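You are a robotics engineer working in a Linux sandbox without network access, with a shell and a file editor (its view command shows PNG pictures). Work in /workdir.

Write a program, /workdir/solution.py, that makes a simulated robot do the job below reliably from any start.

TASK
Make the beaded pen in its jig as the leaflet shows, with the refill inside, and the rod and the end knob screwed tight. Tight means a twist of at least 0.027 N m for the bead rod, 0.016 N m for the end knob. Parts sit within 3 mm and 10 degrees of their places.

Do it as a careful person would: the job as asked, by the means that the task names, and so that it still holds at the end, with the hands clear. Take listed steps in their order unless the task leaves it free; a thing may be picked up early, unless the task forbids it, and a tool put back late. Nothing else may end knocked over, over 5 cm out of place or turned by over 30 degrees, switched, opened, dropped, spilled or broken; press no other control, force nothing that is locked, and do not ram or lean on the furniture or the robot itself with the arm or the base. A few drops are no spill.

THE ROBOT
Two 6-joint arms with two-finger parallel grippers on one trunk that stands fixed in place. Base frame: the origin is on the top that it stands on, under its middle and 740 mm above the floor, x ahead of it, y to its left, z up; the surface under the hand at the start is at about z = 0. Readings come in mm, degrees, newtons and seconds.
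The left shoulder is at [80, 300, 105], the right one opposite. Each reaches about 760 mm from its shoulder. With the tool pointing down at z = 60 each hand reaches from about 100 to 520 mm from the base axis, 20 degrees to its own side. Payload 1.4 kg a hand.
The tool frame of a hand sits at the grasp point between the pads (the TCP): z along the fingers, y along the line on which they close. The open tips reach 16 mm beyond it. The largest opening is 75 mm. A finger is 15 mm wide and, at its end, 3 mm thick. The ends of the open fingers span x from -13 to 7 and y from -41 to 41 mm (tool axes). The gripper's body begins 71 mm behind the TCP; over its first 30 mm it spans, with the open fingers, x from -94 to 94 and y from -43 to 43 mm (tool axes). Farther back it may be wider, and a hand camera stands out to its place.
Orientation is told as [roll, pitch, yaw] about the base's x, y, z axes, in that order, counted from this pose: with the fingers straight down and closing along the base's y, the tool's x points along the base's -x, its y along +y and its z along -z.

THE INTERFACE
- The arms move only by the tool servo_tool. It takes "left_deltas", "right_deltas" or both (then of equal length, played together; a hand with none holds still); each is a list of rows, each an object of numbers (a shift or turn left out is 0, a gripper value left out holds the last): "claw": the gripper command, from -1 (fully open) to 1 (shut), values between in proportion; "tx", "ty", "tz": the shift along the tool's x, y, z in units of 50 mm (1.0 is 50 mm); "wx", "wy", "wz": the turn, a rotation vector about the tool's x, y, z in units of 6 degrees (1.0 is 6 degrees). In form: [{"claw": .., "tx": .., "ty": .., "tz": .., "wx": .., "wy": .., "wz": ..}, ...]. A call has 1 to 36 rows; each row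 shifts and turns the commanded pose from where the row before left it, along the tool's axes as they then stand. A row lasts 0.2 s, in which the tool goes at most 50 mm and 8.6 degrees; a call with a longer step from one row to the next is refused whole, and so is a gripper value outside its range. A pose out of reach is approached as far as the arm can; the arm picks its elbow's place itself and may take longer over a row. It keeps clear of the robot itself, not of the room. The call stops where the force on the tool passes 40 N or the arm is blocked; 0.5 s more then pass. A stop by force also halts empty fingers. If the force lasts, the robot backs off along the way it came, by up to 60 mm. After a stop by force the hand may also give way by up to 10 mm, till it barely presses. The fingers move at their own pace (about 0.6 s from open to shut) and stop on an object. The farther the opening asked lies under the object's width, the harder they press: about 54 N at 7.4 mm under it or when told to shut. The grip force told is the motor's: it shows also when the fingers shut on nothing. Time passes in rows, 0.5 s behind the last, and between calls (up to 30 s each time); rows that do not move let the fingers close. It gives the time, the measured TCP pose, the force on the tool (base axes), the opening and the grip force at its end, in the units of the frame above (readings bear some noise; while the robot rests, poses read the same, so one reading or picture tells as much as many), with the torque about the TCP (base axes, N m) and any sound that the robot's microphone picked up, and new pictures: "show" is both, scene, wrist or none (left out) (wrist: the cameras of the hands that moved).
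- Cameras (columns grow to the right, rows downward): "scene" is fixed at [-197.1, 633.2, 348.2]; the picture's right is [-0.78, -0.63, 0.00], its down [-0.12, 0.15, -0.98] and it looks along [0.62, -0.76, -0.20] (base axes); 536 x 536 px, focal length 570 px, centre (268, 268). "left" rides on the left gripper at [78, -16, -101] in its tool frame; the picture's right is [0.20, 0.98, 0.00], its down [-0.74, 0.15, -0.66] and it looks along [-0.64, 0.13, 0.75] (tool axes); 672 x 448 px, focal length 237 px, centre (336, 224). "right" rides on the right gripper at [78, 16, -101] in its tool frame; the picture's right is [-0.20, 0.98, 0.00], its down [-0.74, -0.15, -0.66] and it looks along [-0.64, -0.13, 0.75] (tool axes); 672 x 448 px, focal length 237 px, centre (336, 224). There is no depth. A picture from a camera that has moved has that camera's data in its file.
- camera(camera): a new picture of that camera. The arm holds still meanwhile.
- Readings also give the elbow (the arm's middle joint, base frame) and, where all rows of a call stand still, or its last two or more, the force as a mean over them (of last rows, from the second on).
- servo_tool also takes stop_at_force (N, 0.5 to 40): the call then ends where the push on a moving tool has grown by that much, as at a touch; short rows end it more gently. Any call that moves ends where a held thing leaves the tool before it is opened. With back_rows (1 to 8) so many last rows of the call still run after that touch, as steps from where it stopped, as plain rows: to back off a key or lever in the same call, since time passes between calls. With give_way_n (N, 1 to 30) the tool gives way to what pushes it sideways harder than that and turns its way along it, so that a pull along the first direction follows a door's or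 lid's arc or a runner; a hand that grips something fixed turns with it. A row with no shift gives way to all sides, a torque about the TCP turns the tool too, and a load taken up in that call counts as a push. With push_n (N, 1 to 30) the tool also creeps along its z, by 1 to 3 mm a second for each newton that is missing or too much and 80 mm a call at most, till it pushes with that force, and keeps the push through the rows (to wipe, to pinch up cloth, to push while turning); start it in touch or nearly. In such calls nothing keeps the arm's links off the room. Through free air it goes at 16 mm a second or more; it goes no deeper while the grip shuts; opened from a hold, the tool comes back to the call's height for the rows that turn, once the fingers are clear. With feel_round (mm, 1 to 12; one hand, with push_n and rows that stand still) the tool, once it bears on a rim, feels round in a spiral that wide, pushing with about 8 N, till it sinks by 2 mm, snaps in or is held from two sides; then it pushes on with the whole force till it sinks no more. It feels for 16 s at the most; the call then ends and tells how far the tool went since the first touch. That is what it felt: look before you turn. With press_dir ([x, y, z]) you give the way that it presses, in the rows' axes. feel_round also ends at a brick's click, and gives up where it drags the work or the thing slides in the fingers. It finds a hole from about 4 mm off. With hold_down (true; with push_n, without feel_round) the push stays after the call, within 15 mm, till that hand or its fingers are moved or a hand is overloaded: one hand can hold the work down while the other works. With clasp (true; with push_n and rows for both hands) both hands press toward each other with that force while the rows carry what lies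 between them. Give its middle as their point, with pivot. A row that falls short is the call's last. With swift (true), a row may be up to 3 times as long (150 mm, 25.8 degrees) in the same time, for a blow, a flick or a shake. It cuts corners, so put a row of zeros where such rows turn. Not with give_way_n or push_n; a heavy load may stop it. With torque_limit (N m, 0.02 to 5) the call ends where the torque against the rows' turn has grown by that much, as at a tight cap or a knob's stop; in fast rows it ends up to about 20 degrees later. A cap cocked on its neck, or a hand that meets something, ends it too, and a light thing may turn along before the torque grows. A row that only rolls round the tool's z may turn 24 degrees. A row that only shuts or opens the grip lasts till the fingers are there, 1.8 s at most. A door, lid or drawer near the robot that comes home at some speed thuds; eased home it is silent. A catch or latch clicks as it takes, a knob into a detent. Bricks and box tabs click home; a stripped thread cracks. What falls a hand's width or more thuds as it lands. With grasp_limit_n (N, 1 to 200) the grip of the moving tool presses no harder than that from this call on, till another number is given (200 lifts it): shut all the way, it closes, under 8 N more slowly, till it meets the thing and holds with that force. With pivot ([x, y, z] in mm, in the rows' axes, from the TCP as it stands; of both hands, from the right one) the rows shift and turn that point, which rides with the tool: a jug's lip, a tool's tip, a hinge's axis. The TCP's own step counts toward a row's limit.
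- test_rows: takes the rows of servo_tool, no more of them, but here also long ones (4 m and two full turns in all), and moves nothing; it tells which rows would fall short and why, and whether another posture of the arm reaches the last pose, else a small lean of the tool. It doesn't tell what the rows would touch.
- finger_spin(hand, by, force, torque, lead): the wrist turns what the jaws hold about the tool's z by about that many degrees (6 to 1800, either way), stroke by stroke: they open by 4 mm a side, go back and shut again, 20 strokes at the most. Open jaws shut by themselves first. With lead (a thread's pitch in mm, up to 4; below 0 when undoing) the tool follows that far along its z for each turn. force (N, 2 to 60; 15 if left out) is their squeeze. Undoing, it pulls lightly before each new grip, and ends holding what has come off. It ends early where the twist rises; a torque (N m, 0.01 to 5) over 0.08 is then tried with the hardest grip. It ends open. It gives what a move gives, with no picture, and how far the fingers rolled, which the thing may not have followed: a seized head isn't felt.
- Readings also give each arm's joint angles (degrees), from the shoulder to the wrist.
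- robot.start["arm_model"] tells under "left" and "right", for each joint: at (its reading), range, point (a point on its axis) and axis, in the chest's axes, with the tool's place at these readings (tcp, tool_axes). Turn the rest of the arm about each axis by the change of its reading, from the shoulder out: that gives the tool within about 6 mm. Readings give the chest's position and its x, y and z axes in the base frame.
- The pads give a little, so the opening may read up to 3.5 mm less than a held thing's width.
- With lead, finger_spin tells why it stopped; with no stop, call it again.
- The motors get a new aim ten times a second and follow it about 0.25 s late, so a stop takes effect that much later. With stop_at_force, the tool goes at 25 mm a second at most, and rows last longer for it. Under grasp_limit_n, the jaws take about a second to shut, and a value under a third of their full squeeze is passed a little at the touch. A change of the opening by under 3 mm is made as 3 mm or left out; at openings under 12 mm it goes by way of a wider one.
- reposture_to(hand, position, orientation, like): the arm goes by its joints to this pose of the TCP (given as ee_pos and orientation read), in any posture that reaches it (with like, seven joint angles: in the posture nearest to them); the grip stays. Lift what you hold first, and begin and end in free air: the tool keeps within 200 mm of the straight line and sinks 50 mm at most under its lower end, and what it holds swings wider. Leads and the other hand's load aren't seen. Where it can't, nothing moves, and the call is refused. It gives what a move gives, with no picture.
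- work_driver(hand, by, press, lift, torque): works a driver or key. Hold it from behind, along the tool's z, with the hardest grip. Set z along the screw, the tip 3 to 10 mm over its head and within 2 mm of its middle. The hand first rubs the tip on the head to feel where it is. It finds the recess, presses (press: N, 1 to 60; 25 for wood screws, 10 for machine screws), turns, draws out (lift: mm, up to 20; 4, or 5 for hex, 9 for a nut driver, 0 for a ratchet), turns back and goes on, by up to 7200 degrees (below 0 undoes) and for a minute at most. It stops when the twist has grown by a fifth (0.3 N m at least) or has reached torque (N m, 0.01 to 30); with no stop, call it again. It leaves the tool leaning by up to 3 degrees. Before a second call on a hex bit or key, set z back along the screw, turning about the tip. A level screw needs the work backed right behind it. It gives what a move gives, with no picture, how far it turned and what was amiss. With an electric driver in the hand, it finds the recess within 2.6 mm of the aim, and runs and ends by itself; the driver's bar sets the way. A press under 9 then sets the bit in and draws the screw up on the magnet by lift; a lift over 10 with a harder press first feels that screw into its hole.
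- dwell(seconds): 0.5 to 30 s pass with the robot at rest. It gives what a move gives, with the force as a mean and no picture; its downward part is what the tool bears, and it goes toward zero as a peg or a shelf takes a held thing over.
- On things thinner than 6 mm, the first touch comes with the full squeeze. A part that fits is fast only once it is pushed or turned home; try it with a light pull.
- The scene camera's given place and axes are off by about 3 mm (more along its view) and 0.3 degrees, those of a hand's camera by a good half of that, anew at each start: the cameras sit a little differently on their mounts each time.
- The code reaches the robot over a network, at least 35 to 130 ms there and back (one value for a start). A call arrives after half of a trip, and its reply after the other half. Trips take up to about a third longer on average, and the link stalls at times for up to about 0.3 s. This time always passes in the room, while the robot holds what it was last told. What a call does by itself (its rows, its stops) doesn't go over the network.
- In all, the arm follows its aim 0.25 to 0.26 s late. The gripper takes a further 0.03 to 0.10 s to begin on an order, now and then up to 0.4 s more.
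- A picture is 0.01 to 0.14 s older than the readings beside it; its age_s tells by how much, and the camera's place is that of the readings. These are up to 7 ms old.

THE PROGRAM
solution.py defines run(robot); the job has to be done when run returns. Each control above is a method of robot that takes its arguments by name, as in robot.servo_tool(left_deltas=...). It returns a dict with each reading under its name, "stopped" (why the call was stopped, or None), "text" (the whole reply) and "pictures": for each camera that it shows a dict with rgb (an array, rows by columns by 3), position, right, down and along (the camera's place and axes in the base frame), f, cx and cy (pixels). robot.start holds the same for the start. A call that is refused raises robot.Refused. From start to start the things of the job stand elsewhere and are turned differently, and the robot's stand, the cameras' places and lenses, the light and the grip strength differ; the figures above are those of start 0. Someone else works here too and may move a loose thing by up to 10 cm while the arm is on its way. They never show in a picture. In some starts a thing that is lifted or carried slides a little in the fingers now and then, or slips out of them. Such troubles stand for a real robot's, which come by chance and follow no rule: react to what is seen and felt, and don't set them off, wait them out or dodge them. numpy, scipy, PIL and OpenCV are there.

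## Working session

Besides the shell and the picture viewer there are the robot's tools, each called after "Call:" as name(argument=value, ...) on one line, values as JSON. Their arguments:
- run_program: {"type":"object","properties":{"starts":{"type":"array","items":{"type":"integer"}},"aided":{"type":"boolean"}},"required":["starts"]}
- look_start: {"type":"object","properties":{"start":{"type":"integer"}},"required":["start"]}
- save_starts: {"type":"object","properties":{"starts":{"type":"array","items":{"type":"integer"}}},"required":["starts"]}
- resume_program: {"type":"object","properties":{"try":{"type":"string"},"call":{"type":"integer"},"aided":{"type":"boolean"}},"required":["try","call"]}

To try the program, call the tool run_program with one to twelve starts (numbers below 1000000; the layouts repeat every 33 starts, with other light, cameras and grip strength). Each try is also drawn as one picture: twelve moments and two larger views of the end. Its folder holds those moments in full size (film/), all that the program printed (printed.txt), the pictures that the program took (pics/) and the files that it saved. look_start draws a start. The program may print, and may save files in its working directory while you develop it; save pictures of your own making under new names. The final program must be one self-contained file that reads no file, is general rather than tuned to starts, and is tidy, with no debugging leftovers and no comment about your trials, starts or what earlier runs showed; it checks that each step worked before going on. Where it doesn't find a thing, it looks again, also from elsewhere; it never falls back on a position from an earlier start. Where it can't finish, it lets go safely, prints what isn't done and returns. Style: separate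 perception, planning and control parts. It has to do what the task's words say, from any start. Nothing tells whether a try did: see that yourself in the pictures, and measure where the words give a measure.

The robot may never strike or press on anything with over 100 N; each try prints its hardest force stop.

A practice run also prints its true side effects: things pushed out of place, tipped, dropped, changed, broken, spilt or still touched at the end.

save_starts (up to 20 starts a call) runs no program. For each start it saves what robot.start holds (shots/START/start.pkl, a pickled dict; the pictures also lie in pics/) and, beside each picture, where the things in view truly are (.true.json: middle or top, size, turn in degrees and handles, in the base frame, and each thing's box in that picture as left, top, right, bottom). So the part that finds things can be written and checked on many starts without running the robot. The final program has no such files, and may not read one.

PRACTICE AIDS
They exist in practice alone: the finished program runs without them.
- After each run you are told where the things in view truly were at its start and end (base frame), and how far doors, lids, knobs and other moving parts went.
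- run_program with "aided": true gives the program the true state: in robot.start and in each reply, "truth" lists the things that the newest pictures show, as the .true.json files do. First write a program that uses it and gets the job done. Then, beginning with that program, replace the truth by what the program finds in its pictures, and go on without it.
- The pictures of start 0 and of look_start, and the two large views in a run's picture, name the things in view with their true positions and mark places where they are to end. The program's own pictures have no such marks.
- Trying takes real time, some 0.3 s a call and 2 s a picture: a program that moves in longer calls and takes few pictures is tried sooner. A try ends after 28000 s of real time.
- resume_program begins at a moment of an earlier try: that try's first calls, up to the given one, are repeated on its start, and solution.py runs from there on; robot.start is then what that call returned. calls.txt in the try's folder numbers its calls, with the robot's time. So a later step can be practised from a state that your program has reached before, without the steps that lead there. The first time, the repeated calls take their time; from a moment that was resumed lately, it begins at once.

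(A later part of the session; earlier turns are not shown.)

```bash
cd /workdir && ls -la . src tmp runs | head -100
```

```text
.:
total 96
drwxr-xr-x  9 agent agent  4096 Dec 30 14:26 .
drwxr-xr-x 22 root  root   4096 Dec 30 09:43 ..
drwxr-xr-x  2 agent agent  4096 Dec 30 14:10 __pycache__
-rw-r--r--  1 agent agent   852 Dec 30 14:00 base.py
-rw-r--r--  1 agent agent   133 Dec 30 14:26 build.py
-rw-r--r--  1 agent agent  1904 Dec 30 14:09 dev.py
-rw-r--r--  1 agent agent  2626 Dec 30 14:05 kin.py
-rw-r--r--  1 agent agent 25961 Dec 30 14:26 pen.py
drwxr-xr-x  2 agent agent  4096 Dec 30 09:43 pics
-rw-r--r--  1 agent agent  3675 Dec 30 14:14 reg.py
drwxr-xr-x 11 agent agent  4096 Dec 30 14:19 runs
drwxr-xr-x 40 agent agent  4096 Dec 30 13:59 shots
-rw-r--r--  1 agent agent  2022 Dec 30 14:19 solution.py
drwxr-xr-x  2 agent agent  4096 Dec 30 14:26 src
drwxr-xr-x  3 agent agent  4096 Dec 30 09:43 start0
drwxr-xr-x  2 agent agent  4096 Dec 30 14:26 tmp
-rw-r--r--  1 agent agent   869 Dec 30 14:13 viz.py

runs:
total 44
drwxr-xr-x 11 agent agent 4096 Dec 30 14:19 .
drwxr-xr-x  9 agent agent 4096 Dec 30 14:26 ..
drwxr-xr-x  3 agent agent 4096 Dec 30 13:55 002_start1
drwxr-xr-x  4 agent agent 4096 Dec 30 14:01 004_start0
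drwxr-xr-x  4 agent agent 4096 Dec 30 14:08 005_start0
drwxr-xr-x  4 agent agent 4096 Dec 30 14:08 005_start2
drwxr-xr-x  4 agent agent 4096 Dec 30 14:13 006_start11
drwxr-xr-x  4 agent agent 4096 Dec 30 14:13 006_start13
drwxr-xr-x  4 agent agent 4096 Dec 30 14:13 006_start2
drwxr-xr-x  4 agent agent 4096 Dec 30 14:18 007_start11
drwxr-xr-x  4 agent agent 4096 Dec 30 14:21 008_start11

src:
total 40
drwxr-xr-x 2 agent agent  4096 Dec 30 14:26 .
drwxr-xr-x 9 agent agent  4096 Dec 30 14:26 ..
-rw-r--r-- 1 agent agent  4145 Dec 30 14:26 10_base.py
-rw-r--r-- 1 agent agent  6629 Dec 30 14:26 20_models.py
-rw-r--r-- 1 agent agent 15189 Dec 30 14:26 30_view.py

tmp:
total 8180
drwxr-xr-x 2 agent agent    4096 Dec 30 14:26 .
drwxr-xr-x 9 agent agent    4096 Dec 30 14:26 ..
-rw-r--r-- 1 agent agent 1051060 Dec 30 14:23 a.png
-rw-r--r-- 1 agent agent    1466 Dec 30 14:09 an1.py
-rw-r--r-- 1 agent agent     850 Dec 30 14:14 an2.py
-rw-r--r-- 1 agent agent    1265 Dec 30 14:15 an3.py
-rw-r--r-- 1 agent agent    1476 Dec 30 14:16 an4.py
-rw-r--r-- 1 agent agent 2392272 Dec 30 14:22 b.png
-rw-r--r-- 1 agent agent     317 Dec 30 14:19 dry.py
-rw-r--r-- 1 agent agent 4763504 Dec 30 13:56 m.png
-rw-r--r-- 1 agent agent     643 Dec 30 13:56 mont.py
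-rw-r--r-- 1 agent agent  109955 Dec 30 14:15 pnp.pkl
-rw-r--r-- 1 agent agent     754 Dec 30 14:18 reach.py
-rw-r--r-- 1 agent agent    3476 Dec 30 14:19 shots.pkl
-rw-r--r-- 1 agent agent    1219 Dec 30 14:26 t1.py
-rw-r--r-- 1 agent agent     697 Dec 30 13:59 tab.py
-rw-r--r-- 1 agent agent    1558 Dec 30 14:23 tips.py
```

```bash
cd /workdir && cat src/10_base.py src/20_models.py
```

```text
"""Assembles the beaded pen in its jig: refill, bead rod, seven beads and the end knob.

Lengths are in mm and angles in degrees. The world frame is that of the work station:
its origin lies on the table under the middle of the jig and its axes run along the boards.

Perception  registers each picture to the boards' screws, which calibrates the arms, and
            measures parts by their outlines.
Planning    chooses grasps, viewpoints and paths that keep clear of everything known.
Control     moves the hands and carries out and checks the steps of the leaflet.
"""
from dataclasses import dataclass, field

import cv2
import numpy as np
from scipy.spatial import ConvexHull
from scipy.spatial.transform import Rotation

# ======================================================================================
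# Geometry
# ======================================================================================

UP = np.array([0.0, 0.0, 1.0])
FINGERS_DOWN = np.diag([-1.0, 1.0, -1.0])


class Trouble(Exception):
    """A step did not go as it should."""


def unit(v):
    v = np.asarray(v, float)
    return v / np.linalg.norm(v, axis=-1, keepdims=True)


def turn(vector):
    """Rotation matrices from rotation vectors."""
    return Rotation.from_rotvec(np.array(vector, float), degrees=True).as_matrix()


def turn_vector(matrix):
    return Rotation.from_matrix(matrix).as_rotvec(degrees=True)


def angle_between(a, b):
    return np.degrees(np.arccos(np.clip(unit(a) @ unit(b), -1, 1)))


def wrap(angle):
    return (angle + 180) % 360 - 180


def heading(azimuth):
    return np.array([np.cos(np.radians(azimuth)), np.sin(np.radians(azimuth)), 0.0])


def azimuth_of(v):
    return np.degrees(np.arctan2(v[1], v[0]))


def frame(rotation=np.eye(3), position=(0, 0, 0)):
    rotation, position = np.asarray(rotation), np.asarray(position)
    pose = np.zeros(np.broadcast_shapes(rotation.shape[:-2], position.shape[:-1]) + (4, 4))
    pose[..., :3, :3], pose[..., :3, 3], pose[..., 3, 3] = rotation, position, 1
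    return pose


def to_world(pose, points):
    return np.asarray(points, float) @ pose[:3, :3].T + pose[:3, 3]


def to_local(pose, points):
    return (np.asarray(points, float) - pose[:3, 3]) @ pose[:3, :3]


def shifted(pose, shift):
    return frame(pose[:3, :3], pose[:3, 3] + shift)


def nearest_rotation(matrix):
    u, _, v = np.linalg.svd(matrix)
    return u @ v


def axes_along(axis):
    """A rotation whose third column is the given direction."""
    z = unit(axis)
    x = unit(np.cross([0, 1, 0] if abs(z[1]) < 0.9 else [1, 0, 0], z))
    return np.column_stack([x, np.cross(z, x), z])


def tool_pose(point, azimuth, lean, spot=(0, 0, 0)):
    """The pose that puts a spot of the tool at a point, with the fingers leaning towards an azimuth."""
    rotation = turn([0, 0, azimuth]) @ turn([0, -lean, 0]) @ FINGERS_DOWN
    return frame(rotation, np.asarray(point, float) - rotation @ np.asarray(spot, float))


def pose_error(goal, pose):
    """Shift and turn from pose to goal, in world axes."""
    spin = goal[..., :3, :3] @ np.swapaxes(pose[..., :3, :3], -1, -2)
    return np.concatenate([goal[..., :3, 3] - pose[..., :3, 3], turn_vector(spin)], -1)


def between(start, goal, spot=(0, 0, 0), step=4.0):
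    """Poses that carry a spot of the tool along a straight line from start to goal."""
    a, b = to_world(start, spot), to_world(goal, spot)
    spin = pose_error(goal, start)[3:]
    count = int(max(np.linalg.norm(b - a) / step, np.linalg.norm(spin) / (step / 2))) + 1
    share = np.arange(1, count + 1)[:, None] / count
    rotations = turn(share * spin) @ start[:3, :3]
    return frame(rotations, a + share * (b - a) - rotations @ np.asarray(spot, float))


def body_of_revolution(profile, sides=40):
    """Surface points of a part, from pairs of radius and height."""
    angles = np.linspace(0, 2 * np.pi, sides, endpoint=False)
    return np.array([[r * np.cos(a), r * np.sin(a), z] for r, z in profile for a in angles])


def box_corners(low, high):
    return np.array([[x, y, z] for x in (low[0], high[0]) for y in (low[1], high[1]) for z in (low[2], high[2])], float)


# ======================================================================================
# What the station, the parts and the hands are like
# ======================================================================================

BOARD_TOP = 8.0
BOARDS = [(0, 200, 40, 75), (0, 0, 40, 40), (0, -210, 72, 72)]  # middle and half sizes
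SCREWS = np.array([[x + i * (a - 7), y + k * (b - 7), BOARD_TOP + 0.3]
                   for x, y, a, b in BOARDS for i in (-1, 1) for k in (-1, 1)])
PEGS = np.array([[x, y - 210] for x in (-45, 0, 45) for y in (-45, 0, 45)] + [[0, 245]], float)
PEG_RADIUS, PEG_TOP, PIN_TOP = 4.0, 17.0, 23.0
SLEEVE, SLEEVE_TOP = np.array([0.0, 155.0]), 30.0
ROD_STAND = np.array([0.0, 200.0])
SOCKET_TOP, BARREL_TOP = 42.0, 79.0


@dataclass
class Shape:
    """A round part, with its origin in its middle and its axis along z."""
    name: str
    colour: str
    profile: list

    def __post_init__(self):
        self.points = body_of_revolution(self.profile)
        self.radius = max(r for r, _ in self.profile)
        self.height = 2 * max(z for _, z in self.profile)


def bead_shape(colour, radius, height, mouth=3.0):
    half_axis = height / 2 / np.sqrt(1 - (mouth / radius) ** 2)
    angles = np.linspace(-1, 1, 13) * np.arccos(mouth / radius)
    return Shape(colour + " bead", colour, list(zip(radius * np.cos(angles), half_axis * np.sin(angles))))


TEAL, YELLOW, PURPLE = (bead_shape(colour, 8.0, 14.0) for colour in ("teal", "yellow", "purple"))
PINK = bead_shape("pink", 10.5, 20.0)
SPACER = Shape("spacer bead", "brass", [(6.0, -2.5), (6.0, 2.5)])
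KNOB = Shape("end knob", "brass", [(6.0, -6.5), (6.0, 1.5), (4.8, 4.8), (2.4, 6.5)])
CAP = Shape("cap of the rod", "brass", [(7.0, -8.0), (7.0, 6.0), (5.5, 8.0)])
NECK = Shape("neck of the barrel", "brass", [(4.4, -3.0), (4.4, 3.0)])
PLUG = Shape("end of the refill", "blue", [(1.5, -4.0), (1.5, 4.0)])
BEAD_ORDER = [TEAL, SPACER, PINK, SPACER, YELLOW, SPACER, PURPLE]
ROD_RADIUS, ROD_LENGTH, REFILL_LENGTH = 1.5, 100.0, 62.0

FINGER_APEX = np.array([6.4, 1.5, 15.3])
FINGER_PIECES = [  # corners of one finger, with y counted outwards from its pad
    np.array([[7, 0, 16], [7, 3, 16], [-6, 0, 16], [-6, 3, 16],
              [7, 1.3, -12], [7, 7, -12], [-31, 1.3, -12], [-31, 7, -12]], float),
    np.array([[7, 1.3, -12], [7, 7, -12], [-31, 1.3, -12], [-31, 7, -12], [7, 3, -50], [7, 24, -50],
              [-68, 3, -46], [-68, 24, -46], [7, 3, -66], [7, 24, -66], [-68, 3, -66], [-68, 24, -66]], float),
    box_corners([-100, 3, -80], [-60, 24, -48])]
HAND_PIECES = [
    box_corners([-98, -47, -98], [8, 47, -66]),
    box_corners([-76, -32, -190], [-12, 32, -95]),
    box_corners([-15, -22, -125], [80, 22, -103]),
    box_corners([68, -36, -132], [106, 36, -92])]


def hand_pieces(opening):
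    """The convex pieces of a hand in its tool frame, fingers first."""
    return [(piece + [0, opening / 2, 0]) * [1, side, 1] for piece in FINGER_PIECES for side in (-1, 1)] + HAND_PIECES


def surface_under(point):
    """Height of the table or board at a place."""
    on_board = any(abs(point[0] - x) < a and abs(point[1] - y) < b for x, y, a, b in BOARDS)
    return BOARD_TOP if on_board else 0.0


class Chain:
    """The kinematics of one arm as its motors tell them, in the base frame."""
    JOINTS = [0, 1, 3, 4, 5, 6]

    def __init__(self, reading, side):
        model = reading["arm_model"][side]
        chest = np.round(reading["chest position"])
        self.zero = np.array(model["at"])[self.JOINTS]
        self.low, self.high = np.array(model["range"])[self.JOINTS].T
        self.points = np.array(model["point"])[self.JOINTS] + chest
        self.axes = unit(np.array(model["axis"])[self.JOINTS])
        self.tool = frame(nearest_rotation(np.array(model["tool_axes"]).T), np.array(model["tcp"]) + chest)
        self.skews = np.cross(np.eye(3)[None], self.axes[:, None])

    def forward(self, joints):
        """Tool poses, joint points and joint axes for rows of joint angles."""
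        angles = np.radians(np.atleast_2d(joints) - self.zero)[..., None, None]
        rotations = np.eye(3) + np.sin(angles) * self.skews + (1 - np.cos(angles)) * (self.skews @ self.skews)
        links = frame(rotations, self.points - np.einsum("njab,jb->nja", rotations, self.points))
        for k in range(1, 6):
            links[:, k] = links[:, k - 1] @ links[:, k]
        points = np.einsum("njab,jb->nja", links[..., :3, :3], self.points) + links[..., :3, 3]
        return links[:, 5] @ self.tool, points, np.einsum("njab,jb->nja", links[..., :3, :3], self.axes)

    def pose(self, joints):
        return self.forward(joints)[0][0]

    def jacobian(self, joints):
        poses, points, axes = self.forward(joints)
        shifts = np.radians(np.cross(axes, poses[:, None, :3, 3] - points))
        return poses, np.swapaxes(np.concatenate([shifts, axes], -1), 1, 2)

    def inverse(self, goals, joints):
        """Joint angles for a row of poses, and which of them were reached."""
        joints = np.broadcast_to(joints, (len(goals), 6)).astype(float)
        weight = np.array([1, 1, 1, 4, 4, 4.0])
        for _ in range(30):
            poses, jacobian = self.jacobian(joints)
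            error, jacobian = pose_error(goals, poses) * weight, jacobian * weight[:, None]
            if np.abs(error).max() < 1e-3:
                break
            transposed = np.swapaxes(jacobian, 1, 2)
            step = np.linalg.solve(transposed @ jacobian + 0.01 * np.eye(6), transposed @ error[..., None])[..., 0]
            step *= 30 / np.maximum(30, np.abs(step).max(1, keepdims=True))
            joints = np.clip(joints + step, self.low - 10, self.high + 10)
        return joints, np.abs(error).max(1) < 0.02

    def spare(self, joints):
        """How far the joint nearest to its end is from it."""
        return np.minimum(joints - self.low, self.high - joints).min(-1)

    def read(self, reading, side):
        """Joint angles that agree best with both the joint and the pose readings."""
        joints = np.array(reading[side + "_joint angles"])[self.JOINTS]
        poses, jacobian = self.jacobian(joints)
        weight = np.array([0.4, 0.4, 0.4, 0.7, 0.7, 0.7])
        rows = np.vstack([jacobian[0] * weight[:, None], np.eye(6)])
        error = np.r_[pose_error(read_pose(reading, side), poses[0]) * weight, np.zeros(6)]
        return joints + np.linalg.lstsq(rows, error, rcond=None)[0]


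def read_pose(reading, side):
    rotation = Rotation.from_euler("xyz", reading[side + "_orientation"], degrees=True).as_matrix()
    return frame(rotation @ FINGERS_DOWN, reading[side + "_ee_pos"])
```

```bash
cd /workdir && cat src/30_view.py; cat build.py dev.py viz.py
```

```text
# ======================================================================================
# Perception: pictures and the calibration of the arms
# ======================================================================================

class View:
    """One picture with the pose of its camera in the world."""

    def __init__(self, picture, pose):
        self.rgb = picture["rgb"].astype(np.float32)
        self.focal = picture["f"]
        self.middle = np.array([picture["cx"] - 0.5, picture["cy"] - 0.5])
        self.pose = pose
        self.hidden = np.zeros(self.rgb.shape[:2], np.uint8)
        self.tool = self.side = None
        self.screws = 0

    @property
    def eye(self):
        return self.pose[:3, 3]

    def project(self, points, pose=None):
        local = to_local(self.pose if pose is None else pose, points)
        return self.middle + self.focal * local[..., :2] / np.maximum(local[..., 2:], 1e-3)

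    def depth(self, points):
        return to_local(self.pose, points)[..., 2]

    def ray(self, pixels):
        flat = (np.asarray(pixels, float) - self.middle) / self.focal
        return unit(np.concatenate([flat, np.ones_like(flat[..., :1])], -1) @ self.pose[:3, :3].T)

    def on_level(self, pixel, height):
        ray = self.ray(pixel)
        return self.eye + ray * (height - self.eye[2]) / min(ray[2], -1e-3)

    def sample(self, pixels, image=None, method=cv2.INTER_CUBIC):
        pixels = np.clip(pixels, -10, 2000).astype(np.float32)
        grid = pixels.reshape(-1, pixels.shape[-2], 2)
        values = cv2.remap(self.rgb if image is None else image, grid, None, method, borderMode=cv2.BORDER_REPLICATE)
        return values.reshape(pixels.shape[:-1] + values.shape[2:])

    def open_at(self, pixels, border=2):
        """Which pixels lie in the picture and are not behind a hand."""
        height, width = self.hidden.shape
        inside = ((pixels >= border) & (pixels <= np.array([width, height]) - 1 - border)).all(-1)
        index = np.clip(np.round(pixels), 0, [width - 1, height - 1]).astype(int)
        return inside & (self.hidden[index[..., 1], index[..., 0]] == 0)

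    def sees(self, points, border=2):
        return self.open_at(self.project(points), border) & (self.depth(points) > 20)

    def hide(self, corners, margin):
        """Marks the picture of a convex body as hidden."""
        if self.depth(corners).min() > 5:
            hull = cv2.convexHull(np.round(np.clip(self.project(corners), -5000, 5000)).astype(np.int32))
            cv2.fillConvexPoly(self.hidden, hull, 1)
            cv2.polylines(self.hidden, [hull], True, 1, 2 * margin)


def chroma(rgb):
    """Redness and yellowness, as logarithms that do not depend on brightness."""
    logs = np.log(np.maximum(rgb, 0) + 8)
    return logs[..., 0] - logs[..., 1], logs[..., 1] - logs[..., 2]


def wood_map(view):
    """From 1 on the boards to -1 on the table, and 0 behind the hand."""
    redness, yellowness = chroma(cv2.GaussianBlur(view.rgb, (0, 0), 1.0))
    redness, yellowness = (c - np.median(c[:len(c) // 3]) for c in (redness, yellowness))
    wood = np.clip((yellowness - 0.15) / 0.1, -1, 1)
    table = (np.abs(yellowness) < 0.15) & (np.abs(redness) < 0.15)
    return (np.where((wood > 0) | table, wood, -0.3) * (view.hidden == 0)).astype(np.float32)


def board_rim(offset, height, count):
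    run = np.linspace(-1, 1, count)
    return np.array([[x + i * (a + offset), y + k * (b + offset), height] for x, y, a, b in BOARDS
                     for t in run for s in (-1, 1) for i, k in ((t, s), (s, t))])


ON_BOARDS = np.vstack([board_rim(-5, BOARD_TOP, 8), board_rim(-18, BOARD_TOP, 4)])
BESIDE_BOARDS = np.vstack([board_rim(7, 2, 8), board_rim(20, 0, 4)])


def best_board_match(view, poses, cost=0.0):
    """The camera pose, of those given, from which the boards would look most as they do."""
    wood = wood_map(view)
    points = np.vstack([ON_BOARDS, BESIDE_BOARDS])
    local = (points - poses[:, None, :3, 3]) @ poses[:, :3, :3]
    pixels = view.middle + view.focal * local[..., :2] / np.maximum(local[..., 2:], 1e-3)
    value = view.sample(pixels, wood, cv2.INTER_NEAREST) * view.open_at(pixels)
    on, beside = value[:, :len(ON_BOARDS)], value[:, len(ON_BOARDS):]
    score = np.minimum(on, 2 * on).sum(1) + np.minimum(-0.3 * beside, -2 * beside).sum(1) - cost
    return int(score.argmax())


def grid_of(*runs):
    return np.stack(np.meshgrid(*runs, indexing="ij"), -1).reshape(-1, len(runs)).astype(float)


def find_station(view):
    """The rough pose of the station in the frame in which the view's pose is given."""
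    best = np.array([320.0, 0.0, 0.0])
    for runs in ((np.arange(-140, 141, 14), np.arange(-280, 281, 14), np.arange(-18, 19, 6)),
                 (np.arange(-15, 16, 3), np.arange(-15, 16, 3), np.arange(-6, 6.1, 1.5))):
        trials = best + grid_of(*runs)
        stations = frame(turn(trials[:, 2:] * UP), trials * [1, 1, 0])
        index = best_board_match(view, np.linalg.inv(stations) @ view.pose, 0.5 * np.abs(trials[:, 2]))
        best = trials[index]
    return stations[index]


def peak_offset(before, at, after):
    """Where a parabola through three neighbouring samples has its top."""
    return np.clip((before - after) / np.minimum(2 * (before - 2 * at + after), -1e-9), -0.5, 0.5)


def find_screws(view, reach):
    """Indices and pixels of the screws found within reach of where the view expects them."""
    step = 0.5
    ring = np.hypot(*np.meshgrid(*[np.arange(-6, 6.1, step)] * 2))
    disc = (ring < 6.1).astype(np.float32)
    pattern = np.clip((ring - 3.5) / 1.5 + 0.5, 0, 1).astype(np.float32)
    pattern = (pattern - (pattern * disc).sum() / disc.sum()) * disc
    pattern /= np.linalg.norm(pattern)
    run = np.arange(-reach - 6, reach + 6.1, step)
    patch = np.stack([*np.meshgrid(run, run), np.zeros((len(run), len(run)))], -1)
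    found, pixels = [], []
    for index, screw in enumerate(SCREWS):
        sight = view.eye - screw
        if sight[2] < 0.25 * np.linalg.norm(sight) or not view.sees(screw + box_corners([-4, -4, 0], [4, 4, 0])).all():
            continue
        colours = view.sample(view.project(screw + patch))
        tint = colours[..., :2].mean(-1) - colours[..., 2]
        mean = cv2.matchTemplate(tint, disc, cv2.TM_CCORR) / disc.sum()
        spread = cv2.matchTemplate(tint * tint, disc, cv2.TM_CCORR) - disc.sum() * mean ** 2
        match = cv2.matchTemplate(tint, pattern, cv2.TM_CCORR) / np.sqrt(np.maximum(spread, 1) + 9 * disc.sum())
        match[mean < 0.45 * np.percentile(tint, 90)] = 0
        row, column = np.unravel_index(match.argmax(), match.shape)
        if match[row, column] > 0.7 and 0 < min(row, column) and max(row, column) < len(match) - 1:
            spot = np.array([column + peak_offset(*match[row, column - 1:column + 2]),
                             row + peak_offset(*match[row - 1:row + 2, column])]) * step - reach
            found.append(index)
            pixels.append(view.project(screw + np.r_[spot, 0]))
    return np.array(found, int), np.array(pixels).reshape(-1, 2)


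def find_fingertip(view, across):
    """The end of a finger on the plane of its front face; the view's pose is in the tool frame."""
    step = 0.2
    y, z = np.meshgrid(np.arange(across - 7, across + 7, step), np.arange(24, 0, -step))
    grey = view.sample(view.project(np.stack([np.full_like(y, 7.0), y, z], -1)))[..., 0]
    behind, finger = np.median(grey[:20]), np.percentile(grey[-30:], 15)
    if grey[:20].std() > 0.1 * behind or finger > 0.7 * behind:
        return None
    _, labels, stats, _ = cv2.connectedComponentsWithStats((grey < (behind + finger) / 2).astype(np.uint8))
    mask = labels == 1 + stats[1:, cv2.CC_STAT_AREA].argmax()
    width = mask.sum(1) * step
    row = int(np.argmax(width >= 1.2))
    if not 10 < row < len(width) - 16 or not 2.0 < width[row + 15] < 7.0:
        return None
    end = z[row, 0] + step * (width[row] - 1.2) / (width[row] - width[row - 1])
    return np.array([7.0, y[row + 2:row + 8][mask[row + 2:row + 8]].mean(), end])


def camera_on_tool(picture, tool, opening):
    """The camera's pose in the tool frame as told, and as the two fingertips show it (or None)."""
    axes = nearest_rotation(np.column_stack([picture["right"], picture["down"], picture["along"]]))
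    told = np.linalg.inv(tool) @ frame(axes, picture["position"])
    view = View(picture, told)
    tips = [find_fingertip(view, side * (opening / 2 + 0.5)) for side in (-1, 1)]
    if tips[0] is None or tips[1] is None:
        return told, None
    scale = (opening + 2 * FINGER_APEX[1]) / (tips[1][1] - tips[0][1])
    eye = FINGER_APEX * [1, 0, 1] - scale * (np.mean(tips, 0) - view.eye)
    return told, frame(told[:3, :3], eye) if np.linalg.norm(eye - view.eye) < 8 else None


class Calibration:
    """A Kalman filter for where a hand truly is, given the angles of its motors.

    Its state holds the shift and turn of the arm's foot, an offset and a gain for each joint,
    a shift and turn of the tool, and a passing error for each joint that fades as the arm moves.
    """
    PRIOR = np.r_[0, 0, -5, 0, -1.1, 0, np.zeros(24)]
    SPREAD = np.r_[20, 20, 5, 0.5, 0.5, 3, 1.5, 1.5, 1.5, 1.5, 2, 3, 0.3, 0.4, 0.4, 0.6, 0.6, 0.3,
                   2, 1, 2.5, 0.3, 0.3, 0.3, [0.07] * 6]
    USUAL_JOINTS = np.array([35, 10, 85, 65, 90, 0])
    BACKLASH = np.array([0.12, 0, 0, 0, 0.04, 0.04])

    def __init__(self, chain):
        self.chain = chain
        self.placement = np.eye(4)
        self.mount = None
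        self.joints, self.slack = chain.zero.copy(), np.zeros(6)
        self.sightings = []
        self.reset()

    def reset(self):
        self.state, self.covariance = self.PRIOR.copy(), np.diag(self.SPREAD ** 2)
        self.seen_at = None

    def follow(self, joints):
        self.slack = np.clip(self.slack - (joints - self.joints), -self.BACKLASH, self.BACKLASH)
        self.joints = joints

    def foot(self, state):
        pivot = self.chain.points[0] * [1, 1, 0]
        rotation = turn(state[..., 3:6])
        return self.placement @ frame(rotation, state[..., :3] + pivot - rotation @ pivot)

    def link_angles(self, joints, state, slack):
        gain = state[..., 12:18] * np.radians(joints - self.USUAL_JOINTS)
        return joints + state[..., 6:12] + gain + state[..., 24:30] + slack

    def tools(self, joints, state=None, slack=None):
        """True tool poses for rows of motor angles, or for rows of states."""
        state = self.state if state is None else state
        angles = self.link_angles(joints, state, self.slack if slack is None else slack)
        return self.foot(state) @ self.chain.forward(angles)[0] @ frame(turn(state[..., 21:24]), state[..., 18:21])

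    def skeleton(self, joints):
        """The true places of the joints for rows of motor angles."""
        return to_world(self.foot(self.state), self.chain.forward(self.link_angles(joints, self.state, self.slack))[1])

    def motors(self, goals, guess):
        """Motor angles that bring the tool to true poses, and which poses can be reached."""
        tip = frame(turn(self.state[21:24]), self.state[18:21])
        angles, reached = self.chain.inverse(np.linalg.inv(self.foot(self.state)) @ goals @ np.linalg.inv(tip), guess)
        joints = angles.copy()
        for _ in range(3):
            joints += angles - self.link_angles(joints, self.state, self.slack)
        return joints, reached

    def age(self, joints):
        if self.seen_at is not None:
            travel = np.abs(joints - self.seen_at).max()
            keep = np.r_[np.ones(24), np.full(6, np.exp(-travel / 25))]
            fresh = self.SPREAD ** 2 * (1 - keep ** 2)
            fresh[24:] += np.array([0.04, 0.015, 0.015, 0.015, 0.02, 0.02]) ** 2 * min(travel / 0.5, 1)
            self.state = self.state * keep
            self.covariance = self.covariance * np.outer(keep, keep) + np.diag(fresh)
        self.seen_at = joints

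    def linearise(self, lens, joints, slack, points, state):
        states = state + np.vstack([np.zeros(30), 0.01 * np.eye(30)])
        cameras = self.tools(joints, states, slack) @ self.mount
        local = (points - cameras[:, None, :3, 3]) @ cameras[:, :3, :3]
        pixels = (lens[1] + lens[0] * local[..., :2] / local[..., 2:]).reshape(31, -1)
        return pixels[0], (pixels[1:] - pixels[0]).T / 0.01

    def absorb(self, lens, joints, slack, found, pixels, about=None):
        """The state and covariance after a sighting of screws, and which of the screws fit."""
        good = np.ones(len(found), bool)
        while good.any():
            state = self.state if about is None else about
            for _ in range(3 if about is None else 1):
                expected, slope = self.linearise(lens, joints, slack, SCREWS[found[good]], state)
                surprise = pixels[good].ravel() - expected - slope @ (self.state - state)
                weight = np.linalg.inv(slope @ self.covariance @ slope.T + 0.2 ** 2 * np.eye(len(surprise)))
                gain = self.covariance @ slope.T @ weight
                state = self.state + gain @ surprise
            misfit = (np.abs(weight @ surprise) / np.sqrt(np.diag(weight))).reshape(-1, 2).max(1)
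            if misfit.max() < 4:
                covariance = self.covariance - gain @ slope @ self.covariance
                return state, (covariance + covariance.T) / 2, good
            good[np.flatnonzero(good)[misfit.argmax()]] = False
        return self.state, self.covariance, good

    def register(self, view):
        """Learns from the screws in a picture just taken, and sets the picture's pose."""
        lens = view.focal, view.middle
        self.age(self.joints)
        view.pose = self.tools(self.joints)[0] @ self.mount
        ahead = to_world(view.pose, [[-120, -80, 220], [120, -80, 220]])
        slope = self.linearise(lens, self.joints, self.slack, ahead, self.state)[1]
        doubt = np.sqrt(np.diag(slope @ self.covariance @ slope.T).max())
        if doubt > 3:
            swings = grid_of(*[np.arange(-6, 6.1, 1.0)] * 3)
            poses = view.pose @ frame(turn(swings))
            view.pose = poses[best_board_match(view, poses, 0.1 * (swings ** 2).sum(1))]
        for reach in (9, 6, 3) if doubt > 1.5 else (4,):
            found, pixels = find_screws(view, reach)
            state, covariance, good = self.absorb(lens, self.joints, self.slack, found, pixels)
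            view.pose = self.tools(self.joints, state)[0] @ self.mount
        if good.sum() >= (5 if doubt > 8 else 3 if doubt > 3 else 1):
            self.state, self.covariance, view.screws = state, covariance, int(good.sum())
            self.sightings.append((lens, self.joints, self.slack, found[good], pixels[good]))
        view.tool = self.tools(self.joints)[0]
        view.pose = view.tool @ self.mount

    def rework(self):
        """Goes through all sightings again, linearised about what is known now."""
        about = np.r_[self.state[:24], np.zeros(6)]
        self.reset()
        for sighting in self.sightings:
            self.age(sighting[1])
            self.state, self.covariance, _ = self.absorb(*sighting, about=about)


import glob
open('/workdir/pen.py','w').write(''.join(open(f).read() for f in sorted(glob.glob('/workdir/src/*.py'))).rstrip()+'\n')
from kin import *
import pickle
np.set_printoptions(precision=2,suppress=True,linewidth=200)
H=['left','right']; SG=dict(left=1,right=-1)
def radial(h,p): return np.degrees(np.arctan2(p[1]-300*SG[h],p[0]-60))
class Dev:
    def __init__(s,robot):
        s.robot=robot; s.r=robot.start
        st=s.r if 'arm_model' in s.r else pickle.load(open('/workdir/shots/0/start.pkl','rb'))
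        s.C={h:Chain(st,h) for h in H}
        s.cmd={h:readT(s.r,h) for h in H}; s.qc={h:s.C[h].ik(s.cmd[h],readq(s.r,h)) for h in H}
        s.shots=[]
    def solve(s,h,T,m=1.5):
        C=s.C[h]; a=radial(h,T[:3,3])*-SG[h]
        for q0 in (s.qc[h],[a,20,80,50,90,0]):
            q=C.ik(T,q0)
            if q is not None and (q>C.lim[:,0]+m).all() and (q<C.lim[:,1]-m).all(): return q
    def play(s,h,path,claw=None,**kw):
        R=rows(s.cmd[h],path)
        if claw is not None: R[0]['claw']=claw
        for i in range(0,len(R),36):
            s.r=s.robot.servo_tool(**{h+'_deltas':R[i:i+36]},**kw)
        s.cmd[h]=path[-1]
        if s.r['stopped']: print('STOP',s.r['stopped']); s.cmd[h]=readT(s.r,h)
        s.qc[h]=s.C[h].ik(s.cmd[h],s.qc[h])
    def joint(s,h,T,**kw):
        q=s.solve(h,T); assert q is not None,'reach'
        n=int(np.ceil(max(np.abs(q-s.qc[h]).sum()/7,1)))
        s.play(h,[s.C[h].fk(s.qc[h]+(q-s.qc[h])*(i+1)/n) for i in range(n)],**kw)
    def line(s,h,T,step=25,turn=7,**kw):
        P=line(s.cmd[h],T,step,turn)
        assert all(s.solve(h,p,0.3) is not None for p in P),'reach line'
        s.play(h,P,**kw)
    def shot(s,c,tag=''):
        r=s.robot.camera(camera=c); p=r['pictures'][c]
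        d=dict(cam=c,tag=tag,pic=p,truth=r.get('truth'),**{k:s.r[k] for k in s.r if k.startswith(('left','right'))})
        d.update({k:r[k] for k in r if k.startswith(('left','right'))})
        s.shots.append(d); return d
    def save(s): pickle.dump(s.shots,open('shots.pkl','wb'))
import numpy as np, cv2, pickle
from kin import *
def camT(p): 
    U,_,V=np.linalg.svd(np.array([p['right'],p['down'],p['along']]).T); return frame(U@V,p['position'])
def proj(T,p,X):
    c=(np.atleast_2d(X)-T[:3,3])@T[:3,:3]
    return np.c_[p['cx']+p['f']*c[:,0]/c[:,2]-.5,p['cy']+p['f']*c[:,1]/c[:,2]-.5],c[:,2]
def grid(I,n,path='/workdir/tmp/a.png'):
    h=max(i.shape[0] for i in I); w=max(i.shape[1] for i in I)
    M=np.zeros((h*((len(I)+n-1)//n),w*n,3),np.uint8)
    for k,i in enumerate(I): M[k//n*h:k//n*h+i.shape[0],k%n*w:k%n*w+i.shape[1]]=i
    cv2.imwrite(path,M[...,::-1])
def crop(im,c,r,z,label=None,ry=None):
    ry=ry or r
    M=np.array([[z,0,z*(r-c[0])],[0,z,z*(ry-c[1])]],float)
    o=cv2.warpAffine(im,M,(int(2*r*z),int(2*ry*z)),flags=cv2.INTER_CUBIC)
    if label is not None: cv2.putText(o,str(label),(3,14),0,0.45,(0,255,255),1)
    return o
```

```bash
cd /workdir && cat tmp/t1.py solution.py kin.py; cat shots/0/pics/*left*.true.json 2>/dev/null | head -80; ls shots/0 shots/0/pics
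```

```text
import sys,time; sys.path.insert(0,'/workdir')
from pen import *
import pickle
np.set_printoptions(precision=2,suppress=True,linewidth=200)
for st in (11,2,13):
  S=pickle.load(open(f'runs/006_start{st}/shots.pkl','rb')); start=pickle.load(open(f'shots/{st}/start.pkl','rb'))
  for h in ('left','right'):
    C=Chain(start,h); K=Calibration(C); sh=[s for s in S if s['cam']==h]
    ms=[camera_on_tool(s['pic'],read_pose(s,h),s[h+'_opening']) for s in sh]; E=np.array([m[1][:3,3] for m in ms if m[1] is not None])
    K.mount=frame(ms[0][0][:3,:3],np.median(E,0)); print(st,h,len(E),np.median(E,0),E.std(0))
    out=[];t0=time.time()
    for s in sh:
        K.follow(C.read(s,h)); v=View(s['pic'],K.mount)
        for p in hand_pieces(75)[:7]: v.hide(p,2)
        if not K.sightings:
            K.placement=np.eye(4); K.reset(); v.pose=K.tools(K.joints)[0]@K.mount; K.placement=np.linalg.inv(find_station(v))
        K.age(K.joints); T0=K.tools(K.joints)[0]
        K.register(v); e=pose_error(v.tool,T0)
        out.append(f'{v.screws}:{np.linalg.norm(e[:3]):.1f}')
        if len(K.sightings) in(3,8): K.rework()
    print('  ',' '.join(out),'%.1fs'%(time.time()-t0)); print('  ',K.foot(K.state)[:3,3],K.state[:24])
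import sys; sys.path.insert(0,'/workdir')
from dev import *
def run(robot):
    D=Dev(robot)
    for h in H:
        D.line(h,frame(D.cmd[h][:3,:3],D.cmd[h][:3,3]+[-20,0,20]))
        D.joint(h,lean([300,300*SG[h],200],0,20))
    for h in H:
        D.joint(h,lean([230,330*SG[h],150],0,0))
        D.joint(h,lean([230,400*SG[h],60],30*SG[h],-20))
        for c in (-1,-0.5,0,0.5,0.8,1,-1):
            D.play(h,[D.cmd[h]]*4,claw=c); D.shot(h,'fing'); print(c,D.r[h+'_opening'],D.r[h+'_grip_force'])
        D.joint(h,lean([230,330*SG[h],150],0,0))
        D.joint(h,lean([300,300*SG[h],200],0,20))
    D.joint('right',lean([300,-130,230],90,60))
    D.joint('left',lean([300,0,200],0,35))
    D.play('left',[D.cmd['left']]*4,claw=0.5)
    D.shot('right','side')
    D.joint('left',lean([300,-20,200],0,35)); D.shot('right','side')
    D.joint('left',lean([300,-20,215],-90,35)); D.shot('right','side')
    D.joint('left',lean([300,-20,215],-45,35)); D.shot('right','side')
    D.play('left',[D.cmd['left']]*4,claw=-1)
    D.joint('left',lean([300,300,200],0,20))
    D.joint('right',lean([300,-300,200],0,20))
    # close-ups of parts
    D.joint('left',lean([440,200,150],0,10)); D.line('left',lean([440,200,35],0,10)); D.shot('left','part')
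    D.line('left',lean([440,150,35],0,10)); D.shot('left','part')
    D.line('left',lean([440,150,150],0,10))
    D.joint('left',lean([300,300,200],0,20))
    D.joint('right',lean([410,-240,150],0,10)); D.line('right',lean([410,-260,55],0,10)); D.shot('right','part')
    D.line('right',lean([370,-250,55],0,15)); D.shot('right','part')
    D.line('right',lean([370,-250,150],0,15))
    D.joint('right',lean([420,-50,150],0,20)); D.line('right',lean([420,-50,100],0,20)); D.shot('right','part')
    D.line('right',lean([430,-50,80],0,10)); D.shot('right','part')
    D.line('right',lean([430,-50,150],0,20))
    D.joint('right',lean([300,-300,200],0,20))
    D.joint('left',lean([400,240,150],-20,10));D.line('left',lean([410,220,70],20,15)); D.shot('left','part')
    D.save()
import numpy as np
from scipy.spatial.transform import Rotation as Rot
R0=np.diag([-1.,1,-1])
def Rof(o): return Rot.from_euler('xyz',o,degrees=True).as_matrix()@R0
def rpy(R): return Rot.from_matrix(R@R0).as_euler('xyz',degrees=True)
def rot(axis,deg):
    a=np.asarray(axis,float); a=a/np.linalg.norm(a); t=np.radians(deg)
    K=np.array([[0,-a[2],a[1]],[a[2],0,-a[0]],[-a[1],a[0],0]])
    return np.eye(3)+np.sin(t)*K+(1-np.cos(t))*K@K
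def rotvec(R): return Rot.from_matrix(R).as_rotvec(degrees=True)
def frame(R,p):
    T=np.eye(4); T[:3,:3]=R; T[:3,3]=p; return T
def inv(T): return frame(T[:3,:3].T,-T[:3,:3].T@T[:3,3])
SIX=[0,1,3,4,5,6]
class Chain:
    def __init__(s,start,h):
        m=start['arm_model'][h]
        c=np.array(start['chest position'],float) if 'chest position' in start else np.array([0,0,105.])
        c=np.array([0,0,105.])
        s.q0=np.array(m['at'])[SIX]; s.lim=np.array(m['range'])[SIX]
        s.pt=np.array(m['point'])[SIX]+c; s.ax=np.array(m['axis'])[SIX]; s.ax/=np.linalg.norm(s.ax,axis=1)[:,None]
        U,_,V=np.linalg.svd(np.array(m['tool_axes']).T)
        s.T0=frame(U@V,np.array(m['tcp'])+c)
    def fk(s,q,jac=False):
        T=np.eye(4); P=[];A=[]
        for j in range(6):
            P.append(T[:3,:3]@s.pt[j]+T[:3,3]); A.append(T[:3,:3]@s.ax[j])
            R=rot(s.ax[j],q[j]-s.q0[j]); T=T@frame(R,s.pt[j]-R@s.pt[j])
        T=T@s.T0
        if not jac: return T
        A=np.array(A);P=np.array(P)
        return T,np.vstack([np.radians(np.cross(A,T[:3,3]-P)).T,A.T])
    def ik(s,T,q):
        q=np.array(q,float)
        for i in range(40):
            F,J=s.fk(q,True)
            e=np.r_[T[:3,3]-F[:3,3],rotvec(T[:3,:3]@F[:3,:3].T)]
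            if np.abs(e).max()<1e-4: return q
            d=np.linalg.solve(J.T@J+1e-4*np.eye(6),J.T@e)
            q+=d*min(1,25/np.abs(d).max())
        return None
def row(A,B):
    D=inv(A)@B; w=rotvec(D[:3,:3])/6; t=D[:3,3]/50
    return dict(tx=float(t[0]),ty=float(t[1]),tz=float(t[2]),wx=float(w[0]),wy=float(w[1]),wz=float(w[2]))
def line(A,B,step=30,turn=7,nmin=1):
    rv=rotvec(A[:3,:3].T@B[:3,:3]); d=B[:3,3]-A[:3,3]
    n=int(max(nmin,np.ceil(np.linalg.norm(d)/step),np.ceil(np.linalg.norm(rv)/turn)))
    return [frame(A[:3,:3]@Rot.from_rotvec(rv*i/n,degrees=True).as_matrix(),A[:3,3]+d*i/n) for i in range(1,n+1)]
def rows(A,path):
    return [row(a,b) for a,b in zip([A]+path[:-1],path)]
def readT(r,h): return frame(Rof(r[h+'_orientation']),r[h+'_ee_pos'])
def readq(r,h): return np.array(r[h+'_joint angles'])[SIX]
def lean(p,az,th,roll=0):
    return frame(rot([0,0,1],az)@rot([0,1,0],-th)@R0@rot([0,0,1],roll),p)
{"time_s": 0.0, "things": [{"name": "ink refill", "centre": [339.0, 205.0, 39.0], "size": [3.0, 3.0, 62.0], "yaw": -90.0, "tilt": 2, "foot_top_z": [8.0, 70.0], "box": [177, 32, 217, 39]}, {"name": "teal bead", "centre": [204.0, -53.0, 7.0], "size": [16.0, 16.0, 14.0], "yaw": -156.0, "tilt": 0, "foot_top_z": [0.0, 14.0]}, {"name": "spacer bead", "centre": [295.0, -115.0, 20.0], "size": [12.0, 12.0, 5.0], "yaw": -90.0, "tilt": 0, "foot_top_z": [17.0, 22.0]}, {"name": "pink bead", "centre": [136.0, -107.0, 10.0], "size": [21.0, 21.0, 20.0], "yaw": -52.0, "tilt": 57, "foot_top_z": [-7.0, 27.0]}, {"name": "spacer bead", "centre": [364.0, -126.0, 11.0], "size": [12.0, 12.0, 5.0], "yaw": -93.0, "tilt": 0, "foot_top_z": [8.0, 13.0]}, {"name": "yellow bead", "centre": [405.0, 123.0, 7.0], "size": [16.0, 16.0, 14.0], "yaw": -144.0, "tilt": 0, "foot_top_z": [0.0, 14.0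], "box": [125, 98, 149, 119]}, {"name": "purple bead", "centre": [442.0, 156.0, 7.0], "size": [16.0, 16.0, 14.0], "yaw": -169.0, "tilt": 0, "foot_top_z": [0.0, 14.0], "box": [177, 147, 197, 164]}, {"name": "bead rod", "centre": [340.0, 250.0, 58.0], "size": [14.0, 14.0, 100.0], "yaw": -90.0, "tilt": 0, "foot_top_z": [8.0, 108.0], "box": [245, 37, 298, 72]}, {"name": "end knob", "centre": [437.0, 244.0, 7.0], "size": [12.0, 12.0, 13.0], "yaw": -122.0, "tilt": 0, "foot_top_z": [0.0, 13.0], "box": [272, 157, 286, 173]}, {"name": "white bead", "centre": [385.0, -205.0, 24.0], "size": [16.0, 16.0, 14.0], "yaw": -90.0, "tilt": 0, "foot_top_z": [17.0, 31.0]}, {"name": "orange bead", "centre": [340.0, -160.0, 24.0], "size": [16.0, 16.0, 14.0], "yaw": -90.0, "tilt": 0, "foot_top_z": [17.0, 31.0]}, {"name": "leaflet", "centre": [583.0, -58.0, 133.0], "size": [420.0, 193.0, 265.0], "yaw": -96.0, "tilt": 0, "foot_top_z": [0.0, 265.0], "box": [0, 163, 208, 448]}]}shots/0:
pics
start.pkl

shots/0/pics:
000_left.json
000_left.png
000_left.true.json
000_right.json
000_right.png
000_right.true.json
000_scene.json
000_scene.png
000_scene.true.json
```

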